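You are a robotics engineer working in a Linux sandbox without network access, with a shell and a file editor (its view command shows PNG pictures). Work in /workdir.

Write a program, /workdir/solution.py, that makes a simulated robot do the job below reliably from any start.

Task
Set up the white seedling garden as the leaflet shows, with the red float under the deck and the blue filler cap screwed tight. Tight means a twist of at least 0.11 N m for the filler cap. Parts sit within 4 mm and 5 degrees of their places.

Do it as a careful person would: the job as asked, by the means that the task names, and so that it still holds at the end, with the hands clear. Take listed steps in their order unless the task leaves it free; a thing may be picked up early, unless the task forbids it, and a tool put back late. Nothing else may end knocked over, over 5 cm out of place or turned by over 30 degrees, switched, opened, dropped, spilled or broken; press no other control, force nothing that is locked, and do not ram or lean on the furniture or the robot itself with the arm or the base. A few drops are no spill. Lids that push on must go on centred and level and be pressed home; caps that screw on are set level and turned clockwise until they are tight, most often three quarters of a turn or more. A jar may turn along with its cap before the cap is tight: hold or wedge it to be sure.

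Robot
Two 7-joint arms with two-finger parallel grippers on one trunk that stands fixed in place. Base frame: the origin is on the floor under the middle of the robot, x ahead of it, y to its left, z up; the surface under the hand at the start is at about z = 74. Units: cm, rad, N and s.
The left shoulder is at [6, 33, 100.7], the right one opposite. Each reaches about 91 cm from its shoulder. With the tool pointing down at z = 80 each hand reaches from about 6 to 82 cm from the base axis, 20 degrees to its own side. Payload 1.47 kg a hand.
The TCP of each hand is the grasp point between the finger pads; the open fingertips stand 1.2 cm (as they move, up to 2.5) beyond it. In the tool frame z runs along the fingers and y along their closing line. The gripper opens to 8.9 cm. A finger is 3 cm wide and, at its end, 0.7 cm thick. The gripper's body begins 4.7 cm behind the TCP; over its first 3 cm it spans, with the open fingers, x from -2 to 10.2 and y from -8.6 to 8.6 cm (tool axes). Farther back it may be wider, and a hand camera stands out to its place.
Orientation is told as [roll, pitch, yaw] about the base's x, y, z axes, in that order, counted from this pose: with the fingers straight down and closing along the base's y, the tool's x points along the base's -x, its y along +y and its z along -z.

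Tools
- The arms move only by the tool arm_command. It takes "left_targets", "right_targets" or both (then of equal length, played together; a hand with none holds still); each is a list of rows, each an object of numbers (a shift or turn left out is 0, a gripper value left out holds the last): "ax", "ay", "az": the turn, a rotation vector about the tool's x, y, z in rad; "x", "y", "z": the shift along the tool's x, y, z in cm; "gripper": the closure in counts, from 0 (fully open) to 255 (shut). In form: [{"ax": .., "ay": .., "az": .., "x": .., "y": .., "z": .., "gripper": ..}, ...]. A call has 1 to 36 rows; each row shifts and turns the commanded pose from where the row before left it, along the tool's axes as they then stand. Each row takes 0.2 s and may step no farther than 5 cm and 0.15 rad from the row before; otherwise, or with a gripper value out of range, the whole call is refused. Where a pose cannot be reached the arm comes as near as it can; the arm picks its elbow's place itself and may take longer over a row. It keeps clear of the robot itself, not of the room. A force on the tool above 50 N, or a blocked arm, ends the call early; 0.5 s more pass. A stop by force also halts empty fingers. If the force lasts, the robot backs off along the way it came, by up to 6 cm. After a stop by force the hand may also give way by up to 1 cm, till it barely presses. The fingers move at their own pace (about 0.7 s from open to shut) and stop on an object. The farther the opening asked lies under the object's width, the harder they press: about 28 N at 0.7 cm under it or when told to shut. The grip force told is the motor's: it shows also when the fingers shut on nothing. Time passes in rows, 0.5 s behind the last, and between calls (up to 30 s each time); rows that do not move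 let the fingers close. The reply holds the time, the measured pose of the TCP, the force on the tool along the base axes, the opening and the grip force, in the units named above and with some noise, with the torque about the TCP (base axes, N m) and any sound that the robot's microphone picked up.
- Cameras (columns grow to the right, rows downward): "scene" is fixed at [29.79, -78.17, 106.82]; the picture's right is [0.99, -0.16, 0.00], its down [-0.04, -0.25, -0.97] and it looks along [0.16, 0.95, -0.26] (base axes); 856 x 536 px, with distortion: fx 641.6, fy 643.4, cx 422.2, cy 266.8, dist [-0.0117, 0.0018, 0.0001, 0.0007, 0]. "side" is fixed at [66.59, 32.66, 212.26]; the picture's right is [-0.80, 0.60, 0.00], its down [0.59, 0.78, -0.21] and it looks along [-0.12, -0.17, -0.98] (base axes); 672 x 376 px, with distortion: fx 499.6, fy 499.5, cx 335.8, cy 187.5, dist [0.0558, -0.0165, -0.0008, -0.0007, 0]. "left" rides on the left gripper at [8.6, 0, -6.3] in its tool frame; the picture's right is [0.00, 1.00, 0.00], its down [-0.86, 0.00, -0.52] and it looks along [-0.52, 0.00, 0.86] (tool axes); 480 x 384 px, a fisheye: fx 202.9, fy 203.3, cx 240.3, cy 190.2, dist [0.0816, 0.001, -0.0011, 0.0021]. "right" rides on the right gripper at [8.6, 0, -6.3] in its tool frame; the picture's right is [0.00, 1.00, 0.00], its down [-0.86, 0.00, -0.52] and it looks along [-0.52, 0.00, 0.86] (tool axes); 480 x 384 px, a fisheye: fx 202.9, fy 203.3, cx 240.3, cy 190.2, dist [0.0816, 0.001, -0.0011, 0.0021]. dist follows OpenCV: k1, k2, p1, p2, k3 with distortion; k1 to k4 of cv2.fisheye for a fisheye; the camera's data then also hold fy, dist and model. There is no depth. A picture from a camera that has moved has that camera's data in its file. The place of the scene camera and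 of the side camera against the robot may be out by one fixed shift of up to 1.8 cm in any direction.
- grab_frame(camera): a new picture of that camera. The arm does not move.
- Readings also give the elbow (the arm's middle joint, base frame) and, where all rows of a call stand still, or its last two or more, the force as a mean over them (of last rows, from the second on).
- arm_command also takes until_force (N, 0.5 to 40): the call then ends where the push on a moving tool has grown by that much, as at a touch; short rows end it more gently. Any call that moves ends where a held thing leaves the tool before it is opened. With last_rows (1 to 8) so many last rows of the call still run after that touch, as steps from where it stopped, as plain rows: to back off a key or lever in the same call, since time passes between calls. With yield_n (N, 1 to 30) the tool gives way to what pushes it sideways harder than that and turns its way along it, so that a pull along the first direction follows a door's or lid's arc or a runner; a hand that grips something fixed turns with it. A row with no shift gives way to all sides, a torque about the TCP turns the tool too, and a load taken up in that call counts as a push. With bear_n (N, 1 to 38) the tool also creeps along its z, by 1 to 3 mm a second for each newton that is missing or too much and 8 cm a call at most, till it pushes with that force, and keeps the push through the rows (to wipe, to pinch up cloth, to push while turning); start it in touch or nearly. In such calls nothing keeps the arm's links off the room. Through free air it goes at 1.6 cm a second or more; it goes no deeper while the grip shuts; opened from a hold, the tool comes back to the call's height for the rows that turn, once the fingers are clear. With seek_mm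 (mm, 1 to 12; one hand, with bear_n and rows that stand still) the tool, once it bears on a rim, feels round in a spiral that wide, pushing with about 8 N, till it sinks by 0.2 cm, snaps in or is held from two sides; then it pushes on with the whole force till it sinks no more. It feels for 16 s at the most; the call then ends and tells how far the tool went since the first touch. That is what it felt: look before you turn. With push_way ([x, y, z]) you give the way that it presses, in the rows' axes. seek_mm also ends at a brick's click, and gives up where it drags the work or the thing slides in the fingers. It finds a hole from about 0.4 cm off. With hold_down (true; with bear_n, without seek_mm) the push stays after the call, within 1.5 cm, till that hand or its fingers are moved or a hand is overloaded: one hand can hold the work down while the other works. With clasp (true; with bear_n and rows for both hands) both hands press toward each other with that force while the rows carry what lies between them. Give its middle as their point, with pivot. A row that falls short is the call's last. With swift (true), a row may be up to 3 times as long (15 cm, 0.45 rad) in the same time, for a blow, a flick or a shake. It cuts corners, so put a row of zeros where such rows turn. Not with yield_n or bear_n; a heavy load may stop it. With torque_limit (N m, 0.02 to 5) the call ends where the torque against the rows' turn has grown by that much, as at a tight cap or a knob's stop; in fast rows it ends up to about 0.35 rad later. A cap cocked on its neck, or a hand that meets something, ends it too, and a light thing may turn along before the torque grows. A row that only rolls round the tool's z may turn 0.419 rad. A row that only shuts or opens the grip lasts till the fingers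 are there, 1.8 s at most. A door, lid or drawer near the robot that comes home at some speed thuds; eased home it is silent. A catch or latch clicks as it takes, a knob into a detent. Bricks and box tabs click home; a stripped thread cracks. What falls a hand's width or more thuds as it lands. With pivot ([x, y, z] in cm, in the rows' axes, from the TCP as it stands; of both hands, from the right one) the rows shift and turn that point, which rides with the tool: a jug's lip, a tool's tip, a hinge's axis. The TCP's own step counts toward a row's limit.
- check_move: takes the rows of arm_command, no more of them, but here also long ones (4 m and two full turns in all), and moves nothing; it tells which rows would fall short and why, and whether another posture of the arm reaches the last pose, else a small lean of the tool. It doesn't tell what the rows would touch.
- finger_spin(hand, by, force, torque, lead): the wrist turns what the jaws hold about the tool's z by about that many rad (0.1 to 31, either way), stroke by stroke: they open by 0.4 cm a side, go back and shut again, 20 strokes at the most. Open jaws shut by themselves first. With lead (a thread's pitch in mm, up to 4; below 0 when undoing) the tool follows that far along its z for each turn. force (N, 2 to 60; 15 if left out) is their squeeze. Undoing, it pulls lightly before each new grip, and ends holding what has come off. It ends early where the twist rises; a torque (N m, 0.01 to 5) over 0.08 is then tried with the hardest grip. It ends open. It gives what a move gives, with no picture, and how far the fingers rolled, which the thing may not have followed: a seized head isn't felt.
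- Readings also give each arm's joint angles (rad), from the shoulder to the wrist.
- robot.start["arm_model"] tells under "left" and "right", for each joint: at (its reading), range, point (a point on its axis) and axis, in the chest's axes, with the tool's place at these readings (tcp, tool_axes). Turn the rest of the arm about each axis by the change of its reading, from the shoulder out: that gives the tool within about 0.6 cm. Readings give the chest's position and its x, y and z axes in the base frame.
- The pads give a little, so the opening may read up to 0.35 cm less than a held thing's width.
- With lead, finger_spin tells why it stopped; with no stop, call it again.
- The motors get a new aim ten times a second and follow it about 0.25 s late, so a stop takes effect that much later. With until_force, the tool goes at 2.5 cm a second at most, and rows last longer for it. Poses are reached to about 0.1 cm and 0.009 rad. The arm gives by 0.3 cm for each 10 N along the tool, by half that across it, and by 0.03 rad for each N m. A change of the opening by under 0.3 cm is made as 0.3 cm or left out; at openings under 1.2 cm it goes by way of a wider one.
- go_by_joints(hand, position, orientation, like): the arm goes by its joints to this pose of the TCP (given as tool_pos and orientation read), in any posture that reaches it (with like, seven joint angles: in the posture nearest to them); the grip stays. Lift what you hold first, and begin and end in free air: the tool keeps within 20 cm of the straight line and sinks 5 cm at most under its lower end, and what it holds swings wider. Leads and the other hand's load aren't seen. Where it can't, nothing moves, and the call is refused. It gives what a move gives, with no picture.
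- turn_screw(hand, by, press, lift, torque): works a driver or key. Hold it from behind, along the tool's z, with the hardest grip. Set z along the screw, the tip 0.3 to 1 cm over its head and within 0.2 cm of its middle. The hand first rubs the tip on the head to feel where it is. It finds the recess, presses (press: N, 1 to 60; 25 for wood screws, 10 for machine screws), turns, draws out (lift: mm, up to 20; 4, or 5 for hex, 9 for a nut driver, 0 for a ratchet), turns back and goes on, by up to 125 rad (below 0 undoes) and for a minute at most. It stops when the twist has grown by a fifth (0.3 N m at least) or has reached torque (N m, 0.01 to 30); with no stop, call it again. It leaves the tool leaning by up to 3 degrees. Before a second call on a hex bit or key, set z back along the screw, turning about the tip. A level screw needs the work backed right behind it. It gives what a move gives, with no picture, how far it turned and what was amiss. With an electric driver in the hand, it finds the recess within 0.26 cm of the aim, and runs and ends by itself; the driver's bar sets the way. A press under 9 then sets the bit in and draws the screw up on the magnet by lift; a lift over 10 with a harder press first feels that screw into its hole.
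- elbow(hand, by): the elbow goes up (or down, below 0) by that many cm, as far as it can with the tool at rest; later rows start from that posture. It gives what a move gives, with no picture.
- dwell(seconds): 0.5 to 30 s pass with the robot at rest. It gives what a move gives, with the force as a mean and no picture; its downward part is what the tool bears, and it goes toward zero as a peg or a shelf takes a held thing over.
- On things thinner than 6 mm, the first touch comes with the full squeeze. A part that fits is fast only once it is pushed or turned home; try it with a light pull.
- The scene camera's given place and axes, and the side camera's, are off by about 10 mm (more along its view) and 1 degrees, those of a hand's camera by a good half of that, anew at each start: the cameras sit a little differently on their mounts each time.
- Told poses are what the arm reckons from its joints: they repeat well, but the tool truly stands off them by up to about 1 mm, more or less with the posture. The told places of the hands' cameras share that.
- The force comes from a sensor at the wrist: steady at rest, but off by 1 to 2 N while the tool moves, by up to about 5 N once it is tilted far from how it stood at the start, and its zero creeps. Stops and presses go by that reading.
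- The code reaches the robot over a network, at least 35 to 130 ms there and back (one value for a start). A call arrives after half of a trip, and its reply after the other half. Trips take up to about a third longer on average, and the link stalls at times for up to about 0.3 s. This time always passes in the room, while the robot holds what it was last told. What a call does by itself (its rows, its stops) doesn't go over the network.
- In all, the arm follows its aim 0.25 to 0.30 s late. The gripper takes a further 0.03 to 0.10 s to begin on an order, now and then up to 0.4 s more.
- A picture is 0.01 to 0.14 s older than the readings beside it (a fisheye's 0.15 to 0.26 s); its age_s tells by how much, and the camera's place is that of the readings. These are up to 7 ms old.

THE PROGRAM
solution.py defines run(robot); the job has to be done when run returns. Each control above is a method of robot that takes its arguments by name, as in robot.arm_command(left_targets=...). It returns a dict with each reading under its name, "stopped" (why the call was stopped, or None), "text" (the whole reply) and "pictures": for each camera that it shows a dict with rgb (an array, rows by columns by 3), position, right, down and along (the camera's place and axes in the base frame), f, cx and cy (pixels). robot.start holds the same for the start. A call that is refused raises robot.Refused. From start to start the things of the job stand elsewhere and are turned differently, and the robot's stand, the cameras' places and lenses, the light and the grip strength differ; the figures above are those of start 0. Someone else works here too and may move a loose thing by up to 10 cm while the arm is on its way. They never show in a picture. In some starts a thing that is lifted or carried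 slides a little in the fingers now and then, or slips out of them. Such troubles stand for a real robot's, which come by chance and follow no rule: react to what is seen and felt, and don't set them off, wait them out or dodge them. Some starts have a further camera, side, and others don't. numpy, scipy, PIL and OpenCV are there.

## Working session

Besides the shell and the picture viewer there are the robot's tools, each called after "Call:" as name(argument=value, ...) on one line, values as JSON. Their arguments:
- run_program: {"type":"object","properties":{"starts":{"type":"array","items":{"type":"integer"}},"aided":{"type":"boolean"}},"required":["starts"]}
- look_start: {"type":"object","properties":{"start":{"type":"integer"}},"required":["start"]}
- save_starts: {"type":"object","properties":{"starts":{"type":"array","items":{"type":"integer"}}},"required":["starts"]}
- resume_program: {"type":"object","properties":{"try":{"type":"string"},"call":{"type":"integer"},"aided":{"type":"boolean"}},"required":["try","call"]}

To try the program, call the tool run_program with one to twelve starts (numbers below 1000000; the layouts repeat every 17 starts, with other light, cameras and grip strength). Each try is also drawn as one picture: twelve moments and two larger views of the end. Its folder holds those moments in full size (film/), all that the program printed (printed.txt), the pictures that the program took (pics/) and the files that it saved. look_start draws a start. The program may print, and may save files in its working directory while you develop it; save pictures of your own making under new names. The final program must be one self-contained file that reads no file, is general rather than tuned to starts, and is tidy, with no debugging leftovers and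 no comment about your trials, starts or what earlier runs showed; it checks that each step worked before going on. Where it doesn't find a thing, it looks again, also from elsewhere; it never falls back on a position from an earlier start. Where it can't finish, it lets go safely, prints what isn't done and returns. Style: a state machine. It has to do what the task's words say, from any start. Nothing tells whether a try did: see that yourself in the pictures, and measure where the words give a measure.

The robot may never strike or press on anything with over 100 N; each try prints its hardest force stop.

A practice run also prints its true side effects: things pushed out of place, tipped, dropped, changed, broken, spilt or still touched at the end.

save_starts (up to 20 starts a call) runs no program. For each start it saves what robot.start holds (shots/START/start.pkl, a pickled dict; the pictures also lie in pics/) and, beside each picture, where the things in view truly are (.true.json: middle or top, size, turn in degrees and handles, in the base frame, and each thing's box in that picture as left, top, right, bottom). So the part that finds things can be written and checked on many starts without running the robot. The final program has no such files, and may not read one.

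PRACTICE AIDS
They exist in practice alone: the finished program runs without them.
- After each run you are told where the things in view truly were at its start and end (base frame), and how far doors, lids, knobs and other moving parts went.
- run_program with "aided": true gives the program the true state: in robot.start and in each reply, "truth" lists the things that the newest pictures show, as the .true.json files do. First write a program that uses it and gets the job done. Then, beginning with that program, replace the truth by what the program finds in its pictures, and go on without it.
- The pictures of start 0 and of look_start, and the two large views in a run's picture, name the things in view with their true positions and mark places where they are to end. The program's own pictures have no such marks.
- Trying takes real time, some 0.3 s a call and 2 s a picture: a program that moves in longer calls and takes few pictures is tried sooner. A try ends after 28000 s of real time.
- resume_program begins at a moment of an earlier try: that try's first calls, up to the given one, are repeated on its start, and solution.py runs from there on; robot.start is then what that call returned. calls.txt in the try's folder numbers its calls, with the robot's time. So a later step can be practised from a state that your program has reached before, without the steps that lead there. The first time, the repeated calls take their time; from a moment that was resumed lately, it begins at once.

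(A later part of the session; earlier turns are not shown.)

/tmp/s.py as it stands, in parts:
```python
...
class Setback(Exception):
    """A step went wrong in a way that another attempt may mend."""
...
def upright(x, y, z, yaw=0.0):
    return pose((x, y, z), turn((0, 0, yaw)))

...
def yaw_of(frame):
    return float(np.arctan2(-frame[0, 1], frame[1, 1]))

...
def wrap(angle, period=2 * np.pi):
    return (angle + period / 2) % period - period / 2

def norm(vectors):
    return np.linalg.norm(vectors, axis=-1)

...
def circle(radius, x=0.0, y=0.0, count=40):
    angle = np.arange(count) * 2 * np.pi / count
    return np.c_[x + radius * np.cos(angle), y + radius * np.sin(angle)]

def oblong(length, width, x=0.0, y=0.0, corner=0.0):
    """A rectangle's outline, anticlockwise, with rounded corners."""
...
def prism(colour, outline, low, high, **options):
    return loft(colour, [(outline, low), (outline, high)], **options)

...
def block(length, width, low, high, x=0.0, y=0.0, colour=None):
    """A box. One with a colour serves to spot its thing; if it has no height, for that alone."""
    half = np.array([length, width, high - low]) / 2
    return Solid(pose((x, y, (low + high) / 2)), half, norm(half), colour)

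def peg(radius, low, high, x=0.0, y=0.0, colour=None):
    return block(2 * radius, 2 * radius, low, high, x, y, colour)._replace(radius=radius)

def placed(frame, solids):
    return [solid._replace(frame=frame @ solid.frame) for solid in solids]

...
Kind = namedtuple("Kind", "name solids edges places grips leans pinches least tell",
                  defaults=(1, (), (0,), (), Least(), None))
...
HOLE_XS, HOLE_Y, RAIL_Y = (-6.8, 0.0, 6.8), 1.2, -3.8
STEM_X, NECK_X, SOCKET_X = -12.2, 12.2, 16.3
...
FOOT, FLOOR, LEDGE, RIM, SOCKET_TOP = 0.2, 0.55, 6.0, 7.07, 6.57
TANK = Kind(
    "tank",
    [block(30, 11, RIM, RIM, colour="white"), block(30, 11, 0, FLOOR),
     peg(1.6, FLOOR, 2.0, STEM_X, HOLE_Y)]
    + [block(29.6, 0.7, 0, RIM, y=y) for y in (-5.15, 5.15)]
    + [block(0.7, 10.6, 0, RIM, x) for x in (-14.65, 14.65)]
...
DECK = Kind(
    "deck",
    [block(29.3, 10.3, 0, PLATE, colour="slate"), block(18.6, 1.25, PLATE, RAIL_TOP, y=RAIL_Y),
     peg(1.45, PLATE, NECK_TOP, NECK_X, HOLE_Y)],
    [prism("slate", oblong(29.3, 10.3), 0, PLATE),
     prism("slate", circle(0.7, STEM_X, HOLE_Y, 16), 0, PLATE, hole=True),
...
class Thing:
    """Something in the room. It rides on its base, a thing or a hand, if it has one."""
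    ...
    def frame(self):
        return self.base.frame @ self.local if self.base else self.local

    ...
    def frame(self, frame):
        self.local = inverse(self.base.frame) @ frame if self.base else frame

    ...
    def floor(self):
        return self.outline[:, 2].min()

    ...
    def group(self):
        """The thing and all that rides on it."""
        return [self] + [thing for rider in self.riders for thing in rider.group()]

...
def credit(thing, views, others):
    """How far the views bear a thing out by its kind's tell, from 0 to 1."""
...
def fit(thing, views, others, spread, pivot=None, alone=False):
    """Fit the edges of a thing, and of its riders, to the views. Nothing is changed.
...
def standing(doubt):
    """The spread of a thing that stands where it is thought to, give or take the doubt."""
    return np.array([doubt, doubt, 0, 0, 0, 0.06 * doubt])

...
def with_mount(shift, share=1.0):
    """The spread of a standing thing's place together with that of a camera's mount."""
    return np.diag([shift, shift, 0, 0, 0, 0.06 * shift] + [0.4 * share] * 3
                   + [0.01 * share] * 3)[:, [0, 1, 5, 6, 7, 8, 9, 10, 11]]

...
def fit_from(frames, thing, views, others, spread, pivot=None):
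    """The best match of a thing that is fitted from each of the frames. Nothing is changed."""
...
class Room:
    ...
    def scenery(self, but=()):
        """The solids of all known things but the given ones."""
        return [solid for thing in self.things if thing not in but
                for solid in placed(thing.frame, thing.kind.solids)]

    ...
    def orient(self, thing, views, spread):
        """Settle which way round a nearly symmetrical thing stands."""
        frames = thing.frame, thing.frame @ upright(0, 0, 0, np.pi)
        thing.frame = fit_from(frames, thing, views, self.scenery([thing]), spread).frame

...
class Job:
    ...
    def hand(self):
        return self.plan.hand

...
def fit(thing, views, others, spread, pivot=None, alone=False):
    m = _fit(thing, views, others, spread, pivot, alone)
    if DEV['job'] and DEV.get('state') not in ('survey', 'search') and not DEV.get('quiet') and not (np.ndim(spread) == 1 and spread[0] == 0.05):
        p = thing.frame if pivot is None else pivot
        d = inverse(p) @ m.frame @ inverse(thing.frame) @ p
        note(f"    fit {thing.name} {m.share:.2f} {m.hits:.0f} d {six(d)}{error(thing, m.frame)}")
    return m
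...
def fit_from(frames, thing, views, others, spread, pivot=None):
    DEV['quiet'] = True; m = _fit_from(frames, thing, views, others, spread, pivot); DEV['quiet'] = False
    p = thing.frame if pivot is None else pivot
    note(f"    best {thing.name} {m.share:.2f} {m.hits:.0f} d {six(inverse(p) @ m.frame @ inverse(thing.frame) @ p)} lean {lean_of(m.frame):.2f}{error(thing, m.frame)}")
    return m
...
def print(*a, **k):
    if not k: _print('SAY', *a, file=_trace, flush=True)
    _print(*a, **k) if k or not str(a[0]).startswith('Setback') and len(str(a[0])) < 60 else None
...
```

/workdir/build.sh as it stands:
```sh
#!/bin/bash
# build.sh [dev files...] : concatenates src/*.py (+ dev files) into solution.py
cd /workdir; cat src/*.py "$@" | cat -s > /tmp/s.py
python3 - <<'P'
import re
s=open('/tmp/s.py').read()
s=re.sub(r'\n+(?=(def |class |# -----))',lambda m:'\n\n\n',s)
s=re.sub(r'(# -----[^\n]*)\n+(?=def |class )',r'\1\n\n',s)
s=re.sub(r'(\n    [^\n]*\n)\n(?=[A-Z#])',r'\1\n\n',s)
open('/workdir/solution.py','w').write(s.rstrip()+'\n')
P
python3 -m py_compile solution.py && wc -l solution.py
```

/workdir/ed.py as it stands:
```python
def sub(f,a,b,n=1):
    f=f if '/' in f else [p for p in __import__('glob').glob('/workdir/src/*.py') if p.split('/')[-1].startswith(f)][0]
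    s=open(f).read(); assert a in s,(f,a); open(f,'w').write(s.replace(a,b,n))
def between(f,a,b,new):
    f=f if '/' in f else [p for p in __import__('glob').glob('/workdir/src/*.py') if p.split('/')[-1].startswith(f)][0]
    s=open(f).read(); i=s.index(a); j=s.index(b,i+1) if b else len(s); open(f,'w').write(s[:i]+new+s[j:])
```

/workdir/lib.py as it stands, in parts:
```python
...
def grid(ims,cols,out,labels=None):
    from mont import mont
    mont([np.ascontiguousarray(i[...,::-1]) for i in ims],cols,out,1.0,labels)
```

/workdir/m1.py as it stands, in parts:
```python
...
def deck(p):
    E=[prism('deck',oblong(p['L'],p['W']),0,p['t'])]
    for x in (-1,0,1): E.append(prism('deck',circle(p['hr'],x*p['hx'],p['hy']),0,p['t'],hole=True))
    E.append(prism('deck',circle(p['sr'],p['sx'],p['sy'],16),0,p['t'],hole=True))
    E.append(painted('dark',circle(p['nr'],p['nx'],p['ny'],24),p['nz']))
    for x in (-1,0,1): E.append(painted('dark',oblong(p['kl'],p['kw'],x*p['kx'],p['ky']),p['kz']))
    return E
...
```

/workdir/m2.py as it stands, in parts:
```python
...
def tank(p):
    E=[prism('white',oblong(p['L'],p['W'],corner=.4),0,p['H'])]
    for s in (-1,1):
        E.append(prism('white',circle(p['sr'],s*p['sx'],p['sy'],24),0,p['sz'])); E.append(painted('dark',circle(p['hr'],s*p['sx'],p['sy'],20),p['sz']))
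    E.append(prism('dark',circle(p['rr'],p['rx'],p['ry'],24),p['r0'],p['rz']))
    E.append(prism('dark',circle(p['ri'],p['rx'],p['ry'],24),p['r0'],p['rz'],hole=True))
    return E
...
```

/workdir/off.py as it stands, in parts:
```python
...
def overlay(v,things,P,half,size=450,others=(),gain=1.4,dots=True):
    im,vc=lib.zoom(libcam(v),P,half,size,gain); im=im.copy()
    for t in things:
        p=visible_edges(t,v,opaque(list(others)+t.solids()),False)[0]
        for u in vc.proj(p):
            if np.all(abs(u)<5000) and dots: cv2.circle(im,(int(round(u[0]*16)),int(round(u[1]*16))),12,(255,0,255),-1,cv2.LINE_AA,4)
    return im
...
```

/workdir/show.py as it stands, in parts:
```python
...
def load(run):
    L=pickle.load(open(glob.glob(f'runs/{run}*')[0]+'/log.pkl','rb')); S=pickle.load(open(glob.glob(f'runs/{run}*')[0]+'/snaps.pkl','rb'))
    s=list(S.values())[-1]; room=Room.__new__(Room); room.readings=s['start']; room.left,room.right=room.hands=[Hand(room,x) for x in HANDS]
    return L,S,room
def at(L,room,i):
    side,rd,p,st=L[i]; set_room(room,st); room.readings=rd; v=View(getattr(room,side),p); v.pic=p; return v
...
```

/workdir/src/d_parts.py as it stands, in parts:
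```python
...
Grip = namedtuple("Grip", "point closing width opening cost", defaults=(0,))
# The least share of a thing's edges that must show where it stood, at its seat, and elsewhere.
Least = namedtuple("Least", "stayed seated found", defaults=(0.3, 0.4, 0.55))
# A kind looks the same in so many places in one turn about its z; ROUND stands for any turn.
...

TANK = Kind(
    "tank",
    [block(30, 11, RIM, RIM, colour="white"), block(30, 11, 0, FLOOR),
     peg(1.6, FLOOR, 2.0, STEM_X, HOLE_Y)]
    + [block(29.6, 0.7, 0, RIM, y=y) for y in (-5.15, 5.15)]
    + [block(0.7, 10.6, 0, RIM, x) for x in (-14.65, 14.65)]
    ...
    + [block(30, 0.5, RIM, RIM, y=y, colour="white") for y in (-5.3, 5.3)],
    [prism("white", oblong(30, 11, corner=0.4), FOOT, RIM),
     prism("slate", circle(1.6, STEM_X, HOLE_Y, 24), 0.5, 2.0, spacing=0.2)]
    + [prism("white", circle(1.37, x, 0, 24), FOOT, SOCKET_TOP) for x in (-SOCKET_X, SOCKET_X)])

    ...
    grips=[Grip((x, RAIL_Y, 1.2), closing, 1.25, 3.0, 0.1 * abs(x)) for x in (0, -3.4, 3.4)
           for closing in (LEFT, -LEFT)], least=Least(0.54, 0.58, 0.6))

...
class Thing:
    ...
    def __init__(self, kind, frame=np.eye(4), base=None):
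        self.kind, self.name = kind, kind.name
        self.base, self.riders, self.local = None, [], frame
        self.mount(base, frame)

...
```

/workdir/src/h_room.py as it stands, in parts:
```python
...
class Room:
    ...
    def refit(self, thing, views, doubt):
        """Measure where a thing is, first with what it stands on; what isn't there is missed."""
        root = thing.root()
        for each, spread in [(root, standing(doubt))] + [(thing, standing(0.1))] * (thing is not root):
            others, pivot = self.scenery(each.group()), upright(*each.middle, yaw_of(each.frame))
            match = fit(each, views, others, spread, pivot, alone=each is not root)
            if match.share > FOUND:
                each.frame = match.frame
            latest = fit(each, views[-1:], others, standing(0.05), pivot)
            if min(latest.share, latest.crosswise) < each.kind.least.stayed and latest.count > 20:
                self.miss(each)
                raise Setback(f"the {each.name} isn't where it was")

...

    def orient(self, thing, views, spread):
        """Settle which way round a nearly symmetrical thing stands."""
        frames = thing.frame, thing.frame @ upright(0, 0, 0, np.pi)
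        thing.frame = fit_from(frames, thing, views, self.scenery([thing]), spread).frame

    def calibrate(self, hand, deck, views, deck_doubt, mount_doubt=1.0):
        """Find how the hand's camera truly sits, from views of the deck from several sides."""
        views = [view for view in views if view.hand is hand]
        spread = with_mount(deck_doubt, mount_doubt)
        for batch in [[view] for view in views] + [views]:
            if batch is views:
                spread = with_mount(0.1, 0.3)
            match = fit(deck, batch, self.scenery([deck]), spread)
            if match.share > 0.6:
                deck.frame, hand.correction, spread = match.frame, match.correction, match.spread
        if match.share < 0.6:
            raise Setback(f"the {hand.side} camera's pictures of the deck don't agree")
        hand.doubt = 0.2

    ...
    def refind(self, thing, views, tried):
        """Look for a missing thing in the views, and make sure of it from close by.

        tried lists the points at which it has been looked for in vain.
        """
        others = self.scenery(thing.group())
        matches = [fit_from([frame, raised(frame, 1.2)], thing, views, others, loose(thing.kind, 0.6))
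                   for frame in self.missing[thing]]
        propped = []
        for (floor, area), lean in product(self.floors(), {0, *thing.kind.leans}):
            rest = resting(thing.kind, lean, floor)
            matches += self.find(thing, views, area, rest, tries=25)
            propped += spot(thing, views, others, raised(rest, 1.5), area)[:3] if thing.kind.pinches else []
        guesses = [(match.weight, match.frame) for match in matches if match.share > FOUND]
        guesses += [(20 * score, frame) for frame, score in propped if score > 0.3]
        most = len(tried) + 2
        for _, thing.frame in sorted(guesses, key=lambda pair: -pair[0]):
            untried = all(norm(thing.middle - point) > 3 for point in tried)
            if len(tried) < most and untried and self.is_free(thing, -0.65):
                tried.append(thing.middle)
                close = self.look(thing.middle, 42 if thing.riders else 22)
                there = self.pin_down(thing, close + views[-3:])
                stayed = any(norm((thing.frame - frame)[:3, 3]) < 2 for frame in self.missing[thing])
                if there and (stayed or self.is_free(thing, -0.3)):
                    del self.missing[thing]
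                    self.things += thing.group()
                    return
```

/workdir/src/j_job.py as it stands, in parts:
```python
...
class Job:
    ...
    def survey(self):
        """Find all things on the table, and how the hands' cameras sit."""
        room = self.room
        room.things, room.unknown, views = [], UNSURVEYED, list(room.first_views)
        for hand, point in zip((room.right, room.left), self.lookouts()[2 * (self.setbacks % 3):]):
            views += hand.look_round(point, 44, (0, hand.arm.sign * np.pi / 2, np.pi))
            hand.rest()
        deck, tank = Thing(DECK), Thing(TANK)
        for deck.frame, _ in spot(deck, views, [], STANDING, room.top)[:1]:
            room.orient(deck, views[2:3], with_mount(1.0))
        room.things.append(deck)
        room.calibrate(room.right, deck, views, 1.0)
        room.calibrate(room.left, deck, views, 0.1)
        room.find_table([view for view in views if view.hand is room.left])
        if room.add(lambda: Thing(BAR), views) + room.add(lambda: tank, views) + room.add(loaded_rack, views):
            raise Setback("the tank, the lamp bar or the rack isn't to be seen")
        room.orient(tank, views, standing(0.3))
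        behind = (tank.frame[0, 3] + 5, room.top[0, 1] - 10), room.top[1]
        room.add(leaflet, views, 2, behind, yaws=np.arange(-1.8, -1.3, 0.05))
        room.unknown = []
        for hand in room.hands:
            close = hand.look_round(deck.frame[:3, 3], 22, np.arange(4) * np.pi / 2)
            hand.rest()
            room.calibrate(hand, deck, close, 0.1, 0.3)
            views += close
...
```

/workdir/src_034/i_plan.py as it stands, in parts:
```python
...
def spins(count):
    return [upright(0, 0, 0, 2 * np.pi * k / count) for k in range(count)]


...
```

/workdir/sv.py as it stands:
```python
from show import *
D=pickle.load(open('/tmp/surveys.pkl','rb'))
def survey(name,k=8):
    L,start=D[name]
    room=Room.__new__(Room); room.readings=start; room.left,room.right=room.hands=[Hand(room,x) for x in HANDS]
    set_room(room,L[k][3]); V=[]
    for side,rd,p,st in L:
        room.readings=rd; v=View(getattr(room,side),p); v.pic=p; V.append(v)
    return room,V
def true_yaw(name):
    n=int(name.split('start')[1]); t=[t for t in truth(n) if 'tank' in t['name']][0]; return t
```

```bash
cd /workdir && cat > a14.py <<'EOF'
from sv import *
R=[]
for name in D:
    room,V=survey(name); T=true_yaw(name); tank=room.tank; deck=[t for t in room.things if t.kind is DECK][0]
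    if abs(wrap(yaw_of(tank.frame)-np.radians(T['yaw'])))>1.5: tank.frame=tank.frame@upright(0,0,0,np.pi)
    f=tank.frame; row=[]; fd=deck.frame
    for h in np.eye(4),upright(0,0,0,np.pi):
        g=f@h
        for c in 'slate',None:
            WELL=Kind('well',[peg(1.6, FLOOR, 2.0, STEM_X, HOLE_Y)],[prism(c,circle(1.6,STEM_X,HOLE_Y,24),0.5,2.0,spacing=0.2)])
            row.append(fit(Thing(WELL,g),V[:8],placed(g,TANK.solids),standing(.15)).share)
        deck.frame=fd@h
        m=fit(deck,V[2:3],[],with_mount(1.0)); row+=[m.share,m.weight]
        row.append(fit(deck,[v for v in V[:8] if v.hand is room.right],[],with_mount(.1,.3)).share)
    R.append(row)
R=np.array(R)
for k,nm in enumerate('slate none deck1 deck1w deckall'.split()):
    print(nm,'right',np.percentile(R[:,k],[0,5,50,100]).round(3),'wrong',np.percentile(R[:,5+k],[0,50,95,100]).round(3),'margin',np.percentile(R[:,k]-R[:,5+k],[0,2,5,50]).round(3))
EOF
time python3 a14.py
```

```text
slate right [0.13 0.17 0.25 0.39] wrong [0.   0.   0.04 0.08] margin [0.13 0.16 0.17 0.24]
none right [0.61 0.68 0.76 0.83] wrong [0.03 0.07 0.1  0.13] margin [0.51 0.58 0.6  0.69]
deck1 right [0.85 0.88 0.93 0.96] wrong [0.51 0.56 0.6  0.65] margin [0.26 0.28 0.3  0.37]
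deck1w right [122.83 146.56 191.19 206.29] wrong [34.06 57.05 74.23 92.19] margin [ 71.18  77.75  92.95 131.9 ]
deckall right [0.83 0.86 0.9  0.94] wrong [0.52 0.56 0.59 0.6 ] margin [0.28 0.29 0.31 0.34]
real	1m9.197s
user	2m8.183s
sys	0m1.968s
```

```bash
cd /workdir && cat tt.sh && grep -n "SAY" runs/043_start189/trace.txt runs/043_start190/trace.txt | head -40 && ./tt.sh 043_start189 0 100000 150 | grep -A14 "APPROACH lamp\|APPROACH t=.*lamp" | head -40
```

```text
#!/bin/bash
# tt.sh RUN_startN from to [width] : trace between two calls
awk -v a=$2 -v b=$3 '/^\[/{c=substr($1,2)+0} c>=a&&c<b' runs/$1/trace.txt | grep -v "^  go\|^  arm  .*g 0\.[0-9] el" | sed 's/  */ /g; s/ T \[[^]]*\]//; s/ el [-0-9.]*//; s/ m\[[^]]*\]//; s/stopped in row/STOP/; s/until_force/uf/' | cut -c1-${4:-120}
runs/043_start189/trace.txt:957:SAY Setback: the lamp bar isn't where it was
runs/043_start189/trace.txt:996:SAY Setback: the lamp bar isn't where it was
runs/043_start189/trace.txt:1035:SAY Setback: the lamp bar isn't where it was
runs/043_start189/trace.txt:1074:SAY Setback: the lamp bar isn't where it was
runs/043_start189/trace.txt:1113:SAY Setback: the lamp bar isn't where it was
runs/043_start189/trace.txt:1152:SAY Setback: the lamp bar isn't where it was
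runs/043_start189/trace.txt:1191:SAY Setback: the lamp bar isn't where it was
runs/043_start189/trace.txt:1195:SAY Not done: lamp bar
runs/043_start190/trace.txt:418:SAY Setback: the left arm was stopped, or lost its load, on its way
runs/043_start190/trace.txt:465:SAY Setback: the plug isn't where it was
runs/043_start190/trace.txt:510:SAY Setback: the plug isn't where it was
runs/043_start190/trace.txt:554:SAY Setback: the plug isn't where it was
runs/043_start190/trace.txt:599:SAY Setback: the plug isn't where it was
runs/043_start190/trace.txt:839:SAY Setback: the dome isn't where it was
runs/043_start190/trace.txt:1249:SAY Setback: the post seems to have slid in the fingers
runs/043_start190/trace.txt:1380:SAY The garden is set up.
[682] APPROACH t=1019 lamp bar [55.94 -9.37] right tilt 0.00
 pic 138
 pic 139
 fit tank 0.63 643 d [ 0.06 0.03 -0. 0. 0. 0.01] e [0.1 0.3 0. ]
 pic 140
 fit lamp bar 0.96 187 d [ 0.09 -0.07 0. 0. 0. 0.04]
[692] GRASP t=1036
 arm {'uf': 4.0} [56.09,-12.67,81.41] F [0.0,0.6,-0.5] w 5.24 g 0.1 2.2s 
 pic 141
 fit lamp bar 0.91 339 d [0. 0. 0. 0. 0. 0.]
SAY Setback: the lamp bar isn't where it was
[696] RECOVER t=1040
 arm {'uf': 8} [56.09,-12.71,89.48] F [-0.8,0.3,-1.2] w 5.24 g 0.0 4.1s 
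[697] CHOOSE t=1044
[697] SEARCH t=1044
--
[716] APPROACH t=1079 lamp bar [55.99 -9.31] right tilt 0.00
 pic 148
 pic 149
 fit tank 0.64 658 d [-0.01 -0. -0. 0. 0. 0. ] e [0.1 0.3 0. ]
 pic 150
 fit lamp bar 0.97 186 d [ 0.04 -0.04 0. 0. 0. -0.02]
[726] GRASP t=1095
 arm {'uf': 4.0} [56.08,-12.67,81.36] F [-0.7,0.1,-0.4] w 5.24 g 0.1 2.2s 
 pic 151
 fit lamp bar 0.89 333 d [-0. 0.02 0. 0. 0. 0. ]
SAY Setback: the lamp bar isn't where it was
[730] RECOVER t=1099
 arm {'uf': 8} [56.11,-12.65,89.42] F [-0.6,0.0,-0.8] w 5.24 g 0.0 4.1s 
[731] CHOOSE t=1103
[731] SEARCH t=1103
--
[750] APPROACH t=1139 lamp bar [55.99 -9.32] right tilt 0.00
 pic 158
 pic 159
 fit tank 0.61 627 d [ 0.02 0.04 -0. 0. 0. -0. ] e [0.1 0.3 0. ]
 pic 160
 fit lamp bar 0.97 186 d [ 0.06 -0.03 0. 0. 0. -0.03]
[760] GRASP t=1154
 arm {'uf': 4.0} [56.08,-12.71,81.36] F [-0.4,0.3,-0.7] w 5.24 g 0.0 2.2s 
```

```bash
cd /workdir && cat > t11.py <<'EOF'
from show import *
ims=[]
for run,pic,name in (('043_start189',141,'lamp bar'),('043_start189',151,'lamp bar'),('043_start190',77,'plug'),('043_start190',86,'plug')):
    L,S,room=load(run); v=at(L,room,pic)
    t=min([t for t in room.things if t.name==name],key=lambda t:norm(t.middle-v.hand.frame[:3,3]))
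    o=room.scenery(t.group()); p=upright(*t.middle,yaw_of(t.frame))
    m=fit(t,[v],o,standing(.05),p); print(run,pic,m.share,m.crosswise,m.count)
    ims.append(overlay(v,[t],t.middle,20 if 'bar' in name else 6,500,o,1.2))
lib.grid(ims,2,'v/a.png')
EOF
python3 t11.py; ./tt.sh 043_start190 0 100000 150 | grep -B12 "SAY Setback: the plug" | head -60
```

```text
043_start189 141 0.8305541090709019 0.1428581983511814 180
043_start189 151 0.8501149521934653 0.14288243101695047 180
043_start190 77 0.5705027977175231 0.28884202206488174 40
043_start190 86 0.5514519737851651 0.27875181306957186 40
 PIN plug True [52.25 26.12 75.55] lean 1.49 e [ 0. -0.1 0.1]
[361] CHOOSE t=574
[361] APPROACH t=574 plug [50.85 22.64] left tilt 0.89 ASIDE
 pic 75
 fit plug 0.84 51 d [ 0.07 -0.04 0. -0. -0. -0.12] e [ 0.1 -0. 0.1]
[366] GRASP t=585
 arm {'uf': 4.0} [53.07,27.94,80.82] F [0.0,-0.1,0.6] w 4.92 g 0.0 2.3s 
 pic 76
 fit plug 0.81 105 d [ 0. -0.01 -0. 0. -0. -0.02] e [ 0.1 -0. 0.1]
 arm {'uf': 4.0} [53.06,28.02,77.31] F [-0.1,-0.1,0.5] w 4.97 g 0.0 2.1s 
 pic 77
 fit plug 0.76 129 d [-0. 0. 0. -0. -0. -0.01] e [ 0.1 -0. 0.1]
SAY Setback: the plug isn't where it was
--
 PIN plug True [52.24 26.13 75.55] lean 1.49 e [ 0. -0. 0.1]
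[397] CHOOSE t=637
[397] APPROACH t=637 plug [50.84 22.65] left tilt 0.89 ASIDE
 pic 84
 fit plug 0.85 52 d [ 0.04 -0.05 -0. -0. -0. -0.13] e [ 0.1 -0. 0.1]
[402] GRASP t=649
 arm {'uf': 4.0} [53.01,27.93,80.83] F [0.0,-0.2,0.7] w 4.92 g 0.0 2.3s 
 pic 85
 fit plug 0.82 105 d [ 0.01 -0.01 -0. 0. -0. -0.02] e [ 0.1 -0. 0.1]
 arm {'uf': 4.0} [53.07,27.93,77.31] F [0.0,-0.2,0.6] w 4.97 g 0.0 2.2s 
 pic 86
 fit plug 0.77 129 d [-0. -0. -0. 0. -0. -0.04] e [ 0.1 -0. 0.1]
SAY Setback: the plug isn't where it was
--
 PIN plug True [52.25 26.11 75.55] lean 1.49 e [ 0. -0.1 0.1]
[433] CHOOSE t=701
[433] APPROACH t=701 plug [50.85 22.63] left tilt 0.89 ASIDE
 pic 93
 fit plug 0.85 52 d [ 0.05 -0.05 0. -0. -0. -0.13] e [ 0.1 -0. 0.1]
[438] GRASP t=712
 arm {'uf': 4.0} [53.03,27.96,80.78] F [0.3,-0.3,0.6] w 4.97 g 0.1 2.2s 
 pic 94
 fit plug 0.82 106 d [ 0. -0.01 -0. -0. 0. -0.02] e [ 0.1 -0. 0.1]
 arm {'uf': 4.0} [52.99,27.98,77.27] F [0.0,-0.1,0.5] w 4.92 g 0.2 2.2s 
 pic 95
 fit plug 0.77 133 d [-0. -0.01 -0. -0. 0. -0.03] e [ 0.1 -0. 0.1]
SAY Setback: the plug isn't where it was
--
 PIN plug True [52.24 26.13 75.55] lean 1.49 e [ 0. -0. 0.1]
[470] CHOOSE t=765
[470] APPROACH t=765 plug [50.84 22.65] left tilt 0.89 ASIDE
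 pic 102
 fit plug 0.84 51 d [ 0.08 -0.06 0. 0. -0. -0.06] e [0.1 0. 0.1]
[475] GRASP t=776
 arm {'uf': 4.0} [53.11,27.96,80.83] F [0.3,0.1,0.6] w 4.92 g 0.0 2.2s 
 pic 103
 fit plug 0.81 103 d [ 0. -0.01 0. -0. -0. 0. ] e [0.1 0. 0.1]
 arm {'uf': 4.0} [53.07,27.97,77.3] F [0.4,0.3,0.8] w 4.92 g 0.1 2.2s 
 pic 104
 fit plug 0.76 127 d [-0. -0. 0. 0. -0. 0.] e [0.1 0. 0.1]
SAY Setback: the plug isn't where it was
```

View /workdir/v/a.png

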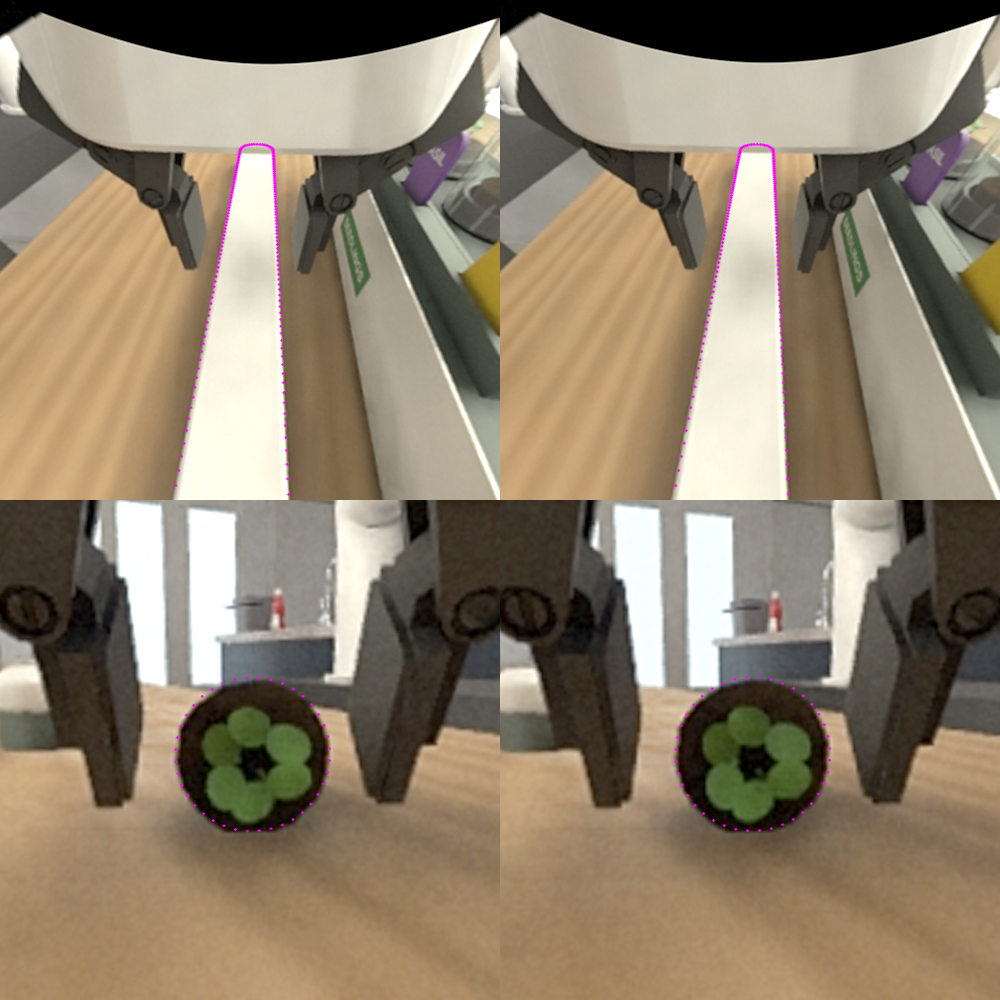

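```bash
cd /workdir && cat ed.py | head -30 && python3 - <<'EOF'
from ed import *
sub('d','''# The least share of a thing's edges that must show where it stood, at its seat, and elsewhere.
Least = namedtuple("Least", "stayed seated found", defaults=(0.3, 0.4, 0.55))''',
'''# The least share of a thing's edges that must show where it stood, at its seat, and elsewhere;
# and where it stood, of those edges that lie across it.
Least = namedtuple("Least", "stayed seated found crosswise", defaults=(0.3, 0.4, 0.55, 0))''')
sub('d','least=Least(0.54, 0.58, 0.6))','least=Least(0.54, 0.58, 0.6, 0.54))')
sub('d','''TANK = Kind(
    "tank",
    [block(30, 11, RIM, RIM, colour="white"), block(30, 11, 0, FLOOR),
     peg(1.6, FLOOR, 2.0, STEM_X, HOLE_Y)]
''','''WELL = Kind("well", [peg(1.6, FLOOR, 2.0, STEM_X, HOLE_Y)],
            [prism(None, circle(1.6, STEM_X, HOLE_Y, 24), 0.5, 2.0, spacing=0.2)])

TANK = Kind(
    "tank",
    [block(30, 11, RIM, RIM, colour="white"), block(30, 11, 0, FLOOR), *WELL.solids]
''')
sub('d','''    [prism("white", oblong(30, 11, corner=0.4), FOOT, RIM),
     prism("slate", circle(1.6, STEM_X, HOLE_Y, 24), 0.5, 2.0, spacing=0.2)]
''','''    [prism("white", oblong(30, 11, corner=0.4), FOOT, RIM), *WELL.edges]
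''')
sub('d','''        self.kind, self.name = kind, kind.name
''','''        self.kind, self.name, self.false_alarms = kind, kind.name, 0
''')
sub('h','''        """Measure where a thing is, first with what it stands on; what isn't there is missed."""
''','''        """Measure where a thing is, first with what it stands on; what isn't there is missed.

        A thing that was missed before, and then found where it had been, is given more credit.
        """
''')
sub('h','''            if min(latest.share, latest.crosswise) < each.kind.least.stayed and latest.count > 20:
''','''            least = np.array([each.kind.least.stayed, each.kind.least.crosswise]) / (1 + each.false_alarms)
            if latest.count > 20 and np.any((latest.share, latest.crosswise) < least):
''')
between('h','    def orient(self','    def calibrate','''    def orient(self, tank, views):
        """Settle which way round the tank stands, by the float's well on its floor."""
        frames = [tank.frame @ spin for spin in spins(2)]
        shares = [fit(Thing(WELL, frame), views, placed(frame, TANK.solids), standing(0.15)).share
                  for frame in frames]
        if np.ptp(shares) < 0.25:
            raise Setback("the float's well isn't to be seen in the tank")
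        tank.frame = frames[np.argmax(shares)]

''')
sub('h','''                    del self.missing[thing]
''','''                    del self.missing[thing]
                    thing.false_alarms += stayed
''')
sub('j','''            room.orient(deck, views[2:3], with_mount(1.0))
''','''            frames = [deck.frame @ spin for spin in spins(2)]
            deck.frame = fit_from(frames, deck, views[2:3], [], with_mount(1.0)).frame
''')
sub('j','room.orient(tank, views, standing(0.3))','room.orient(tank, views)')
EOF
./build.sh && python3 names.py; cat src/i_plan.py
```

```text
def sub(f,a,b,n=1):
    f=f if '/' in f else [p for p in __import__('glob').glob('/workdir/src/*.py') if p.split('/')[-1].startswith(f)][0]
    s=open(f).read(); assert a in s,(f,a); open(f,'w').write(s.replace(a,b,n))
def between(f,a,b,new):
    f=f if '/' in f else [p for p in __import__('glob').glob('/workdir/src/*.py') if p.split('/')[-1].startswith(f)][0]
    s=open(f).read(); i=s.index(a); j=s.index(b,i+1) if b else len(s); open(f,'w').write(s[:i]+new+s[j:])
2124 solution.py
unused local score in spot
unused globals ['run']
unused methods ['__init__'] unread attrs []
long lines []


# ---------------------------------------------------------------- the leaflet's steps

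# A part goes to its seat on the part of an earlier step, its base. It comes in from lead above
# the seat. It is pressed home with push, after feeling round by seek if it lands on a rim. Where
# the fingers don't fit it is let go at drop above the seat, and from up to fall if it has slid.
# It is in once its height is right to within play. A long part hides its base from the camera.
Step = namedtuple("Step", "name kind base seat lead push seek drop fall play long",
                  defaults=(0, 0, 0, 0, 0.4, False))
PLACES = ("at the float's end", "in the middle", "at the cap's end")


def in_holes(kind, z, lead, **options):
    return [Step(f"{kind.name} {place}", kind, "deck", pose((x, HOLE_Y, z)), lead, **options)
            for place, x in zip(PLACES, HOLE_XS)]


STAGES = [
    [Step("float", FLOAT, "tank", pose((STEM_X, HOLE_Y, FLOOR)), 1.7, drop=0.1, fall=1.5, play=0.8)],
    [Step("deck", DECK, "tank", pose((0, 0, LEDGE)), 2.7, push=6, long=True)],
    [Step("filler cap", CAP, "deck", pose((NECK_X, HOLE_Y, 0.65)), 1.6, push=7, seek=4, drop=0.7)],
    in_holes(CUP, PLATE - 3.75, 3.75, drop=0.8, fall=3.0, play=1.5),
    in_holes(PLUG, PLATE - 3.35, 4.6, drop=0.7, fall=6.0, play=1.9),
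    in_holes(DOME, PLATE + 0.4, 3.0, push=7, seek=4),
    [Step(kind.name, kind, "deck", upright(x, RAIL_Y, 0.7, np.pi / 2), 1.2, push=5)
     for kind, x in zip(MARKERS, HOLE_XS)],
    [Step(f"post {place}", POST, "tank", pose((x, 0, 3.0)), 3.5, push=8, seek=4, play=1.7)
     for place, x in zip(PLACES[::2], (-SOCKET_X, SOCKET_X))],
    [Step("lamp bar", BAR, "tank", pose((0, 0, 18.3)), 1.7, push=8, seek=4, long=True)]]


def aside(kind, seat):
    """A step of no stage, that puts a part down so that it can be gripped anew."""
    return Step(kind.name, kind, None, seat, 0, drop=0.1, fall=5.0)


def places_aside(room, part):
    """Steps that stand or lay the part on a free spot of the table, the steadier way first."""
    kind, steps = part.kind, []
    for lean in (0, LYING)[:len(kind.leans)] if 0 in kind.leans else (LYING, 0):
        model = Thing(kind, resting(kind, lean, TABLE))
        rest = pose(model.middle * (-1, -1, 0)) @ model.frame
        for x, y, _ in room.free_spots(part, norm((model.outline - model.middle)[:, :2]).max()):
            steps += [aside(kind, pose((x, y, 0)) @ spin @ rest) for spin in spins(4 if lean else 1)]
    return steps


# ---------------------------------------------------------------- choosing a grip

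# A tool that is tilted about its closing line reaches farther, and can stand a lying part up.
# Above zero the camera is on top.
TILTS = (0.0, 0.15, -0.15, 0.3, -0.3, 0.38, -0.38, 0.45, -0.45, 0.52, 0.6, 0.69, 0.78, 0.9)
RIGHTING_TILTS = (0.0, 0.3, -0.3, 0.6, -0.6, 0.8, 1.0, 1.15)
# To press on a part: the tool's tilt, and how far from their middle the shut fingers touch it.
PRESSES = [(0, 1.1), (0, -1.1)] + [(tilt, 1.3 * np.sign(tilt)) for tilt in TILTS]
PICK_RISE, RELEASE_ROOM, SLIDES = 9.0, 0.8, (5.0, 10.0, 16.0)
LEANING, TOPPLED = 0.12, 0.6

# hold is the tool's pose in the part's frame. With a slide, the part is only drawn so far. Once
# a plan is under way, the hand may come closer to things by leeway than it was planned to.
Plan = namedtuple("Plan", "part step hand grip hold slide leeway", defaults=(None, 0))
# A straight way down to a part, or a seat, at frame; joints is the posture at its top.
Way = namedtuple("Way", "cost frame joints")


def hold_of(grip, tilt):
    """The tool's pose with the fingers' lowest corner at the grip's point."""
    level = unit(np.cross(grip.closing, UP))
    heading = np.c_[level, grip.closing, np.cross(level, grip.closing)]
    rotation = heading @ turn((0, tilt, 0)) @ TOOL_DOWN
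    tip = grip.point + heading @ (-0.85 * np.sin(tilt), 0, 1.5 * abs(np.sin(tilt)))
    return pose(tip - fingertip(grip.width) * rotation[:, 2], rotation)


def holds_for(part):
    """The costs, grips and holds with which a part can be taken as it stands, leans or lies."""
    lean = lean_of(part.frame)
    holds = [(3 * abs(tilt) + grip.cost, grip, hold_of(grip, tilt))
             for tilt in TILTS for grip in part.kind.grips if lean < TOPPLED]
    for grip in part.kind.pinches if lean > LEANING else []:
        waist, closing = carry(part.frame, grip.point), part.frame[:3, :3] @ grip.closing
        deep = np.clip(waist[2] - part.floor - 0.25, -0.1, 1.2)
        for depth, sign, tilt in product({deep, min(deep, 0.3)}, (1, -1), RIGHTING_TILTS):
            if abs(closing[2]) < 0.55:
                point = part.middle if tilt and part.lies_flat else waist
                pinch = grip._replace(point=point - depth * UP, closing=sign * closing)
                hold = inverse(part.frame) @ hold_of(pinch, tilt)
                slant = 1.5 * np.arccos(np.clip(-hold[2, 2], -1, 1)) ** 2 + 2 * max(0, -hold[2, 0])
                holds.append((grip.cost + 2 * (deep - depth + 1) + abs(tilt) + slant, grip, hold))
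    return sorted(holds, key=lambda option: option[0])


def descent(rise):
    return np.outer((1, 0.6, 0.3, 0), rise * UP)


def best_way(plan, frames, path, openings, obstacles):
    """The best of the frames, all alike, at which the hand can follow a path with its hold.

    On the neck, the cap needs a little room to turn anticlockwise and much to turn clockwise.
    """
    strokes = [[pose(offset) @ frame @ plan.hold for offset in path] for frame in frames]
    spheres = np.vstack([PALM_BEADS] + [finger_beads(opening) for opening in openings])
    costs, joints = plan.hand.postures(strokes, obstacles, spheres - (0, 0, 0, plan.leeway))
    if plan.part.kind is CAP and frames[0][2, 3] > TABLE + LEDGE:
        free = np.cumprod([np.roll(np.isfinite(costs), k) for k in range(-1, 9)], axis=0)
        costs += np.where(free[3], 0.4 * np.sum(free == 0, axis=0), np.inf)
    best = np.argmin(costs)
    return Way(costs[best], frames[best], joints[best])


def likenesses(kind, frame):
    """The frames at which a thing looks the same to a hand that comes from above."""
    return [frame @ spin for spin in spins(kind.places if abs(frame[2, 2]) > np.cos(TOPPLED) else 1)]


def way_to_part(plan, obstacles):
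    path = descent(PICK_RISE)
    if plan.slide is not None:
        path = np.vstack([path, plan.slide / 2, plan.slide + path[::-2]])
    frames = likenesses(plan.part.kind, plan.part.frame)
    return best_way(plan, frames, path, (plan.grip.opening, plan.grip.width), obstacles)


def way_to_seat(plan, obstacles):
    step, seat = plan.step, plan.hand.room.seat_of(plan.step)
    rise = max(step.lead + 3, step.drop + 2, TABLE + RIM + 3 - seat[2, 3]) - step.drop
    frames = likenesses(step.kind, raised(seat, step.drop))
    return best_way(plan, frames, descent(rise), [plan.grip.width + RELEASE_ROOM], obstacles)


def plan_for(room, part, step):
    """The hand and hold that serve best both to take the part and to seat it, or None."""
    if step.base and 0 in part.kind.leans and lean_of(part.frame) > TOPPLED:
        return None
    best, least = None, np.inf
    obstacles = {hand: room.obstacles(hand, [part], later=True) for hand in room.hands}
    for (cost, grip, hold), hand in product(holds_for(part), room.hands):
        plan = Plan(part, step, hand, grip, hold)
        cost += max(0, -hand.arm.sign * part.frame[1, 3]) / 20
        for way in (way_to_part, way_to_seat):
            cost += way(plan, obstacles[hand]).cost if cost + 0.5 < least else np.inf
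        if cost < least:
            best, least = plan, cost
    return best


def plan_from(frame, room, part, steps):
    """Whether the part could be taken to one of the steps' seats if it were at the frame."""
    start, part.frame = part.frame, frame
    found = any(plan_for(room, part, step) for step in steps)
    part.frame = start
    return found


def plan_to_slide(room, part, helps):
    """A plan to slide a part over the table, under the shut fingers, to a frame that helps."""
    start, outline = part.frame, part.outline[::5]
    others = Bodies(room.scenery([part]) + [block(2 * room.top[0, 0] + 4, 400, 0, 300)])
    obstacles = {hand: room.obstacles(hand, [part], later=True) for hand in room.hands}
    top = np.r_[part.middle[:2], outline[:, 2].max()]
    headings = [upright(0, 0, 0, yaw_of(start)) @ spin for spin in spins(4)]
    for length, bearing in product(SLIDES, np.pi + np.array([0, -0.5, 0.5, -1, 1, -1.6, 1.6])):
        slide, best, least = length * turn(bearing * UP)[:, 0], None, np.inf
        gaps = others.distance(outline + np.linspace(0, slide, int(4 * length))[:, None]).min(axis=1)
        if gaps.min() < min(gaps[0], 0.5) - 0.2 or not helps(pose(slide) @ start):
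            continue
        for hand, (tilt, corner), heading in product(room.hands, PRESSES, headings):
            grip = Grip(top - corner * heading[:3, 0], heading[:3, 1], 0, 0)
            plan = Plan(part, None, hand, grip, inverse(start) @ hold_of(grip, tilt), slide)
            cost = 3 * abs(tilt) + abs(corner)
            cost += way_to_part(plan, obstacles[hand]).cost if cost < least else np.inf
            if cost < least:
                best, least = plan, cost
        if best:
            return best
    return None


def plan_to_draw(room, part, steps):
    """A plan to slide a flat or fallen part to where it can be taken, or None."""
    if (part.kind in (CAP, BAR) or lean_of(part.frame) > TOPPLED) and part.floor < TABLE + 0.3:
        return plan_to_slide(room, part, lambda frame: plan_from(frame, room, part, steps))
    return None


def plan_to_clear(room, part):
    """A plan to slide the lamp bar away from a part that lies close by it, or None."""
    def is_clear(frame):
        return Bodies(placed(frame, BAR.solids)).distance(part.outline).min() > 5

    for bar in room.things:
        if bar.kind is BAR and bar is not part and not bar.base and not is_clear(bar.frame):
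            return plan_to_slide(room, bar, is_clear)
    return None


def plans_for(room, options):
    """Plans, or None in their stead, for pairs of a step and a part; the most direct come first."""
    yield from (plan_for(room, part, step) for step, part in options)
    yield from (plan_to_draw(room, part, [step]) for step, part in options)
    for step, part in options:
        asides = places_aside(room, part)
        for plan in filter(None, (plan_for(room, part, target) for target in asides)):
            righted = [other for other in asides if lean_of(other.seat) < lean_of(plan.step.seat) - 1]
            if plan_from(plan.step.seat, room, part, [step] + righted * (0 in part.kind.leans)):
                yield plan
        yield plan_to_draw(room, part, asides)
        yield plan_to_clear(room, part)
```

```bash
cd /workdir
./build.sh dev/log.py; cat sum.py
```

```text
2314 solution.py
#!/usr/bin/env python3
"""sum.py RUN [start..] : events per start"""
import sys,glob,re
for d in sorted(glob.glob(f'/workdir/runs/{sys.argv[1]}_*'),key=lambda d:int(d.split('start')[1])):
    if sys.argv[2:] and d.split('start')[1] not in sys.argv[2:]: continue
    print('==',d.split('/')[-1]); step=''; state=''; pic=''; seats=0; call=''
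    for l in open(d+'/trace.txt'):
        l=re.sub(r' +',' ',l.strip()).replace('[ ','[').replace(' ]',']')
        m=re.match(r'\[(\d+)\] (\w+) t=\d+ ?(.*)',l)
        if m:
            call,state=m[1],m[2]
            if state=='APPROACH':
                if seats>1: print(f'  {step}: {seats} tries')
                step=re.sub(r" at the| in the|'s end| cost \S+|\[.*\] ",'',m[3]); seats=0
            seats+=state=='SEAT'
            if state in ('EXAMINE','PUT_DOWN','DRAW'): print(f'  {call} {state} {step}')
        elif l.startswith('pic'): pic=l[4:]
        elif l.startswith(('SAY','!','DOUBT','PIN','HOOK')) and 'first touch' not in l and not l.startswith("! [('hardest"): print(f'  {call} {state[:4]} p{pic} {step}: {l[:110]}')
        elif l.startswith('fit') and ' e [' in l and state!='CHECK':
            e=[float(x) for x in l.split(' e [')[1][:-1].split()]; sh=float(re.search(r' (\d\.\d\d) \d+ d',l)[1])
            if max(map(abs,e))>0.35 and seats==0: print(f'  {call} {state[:4]} p{pic} {step}: {l[:110]}')
    if seats>1: print(f'  {step}: {seats} tries')
```

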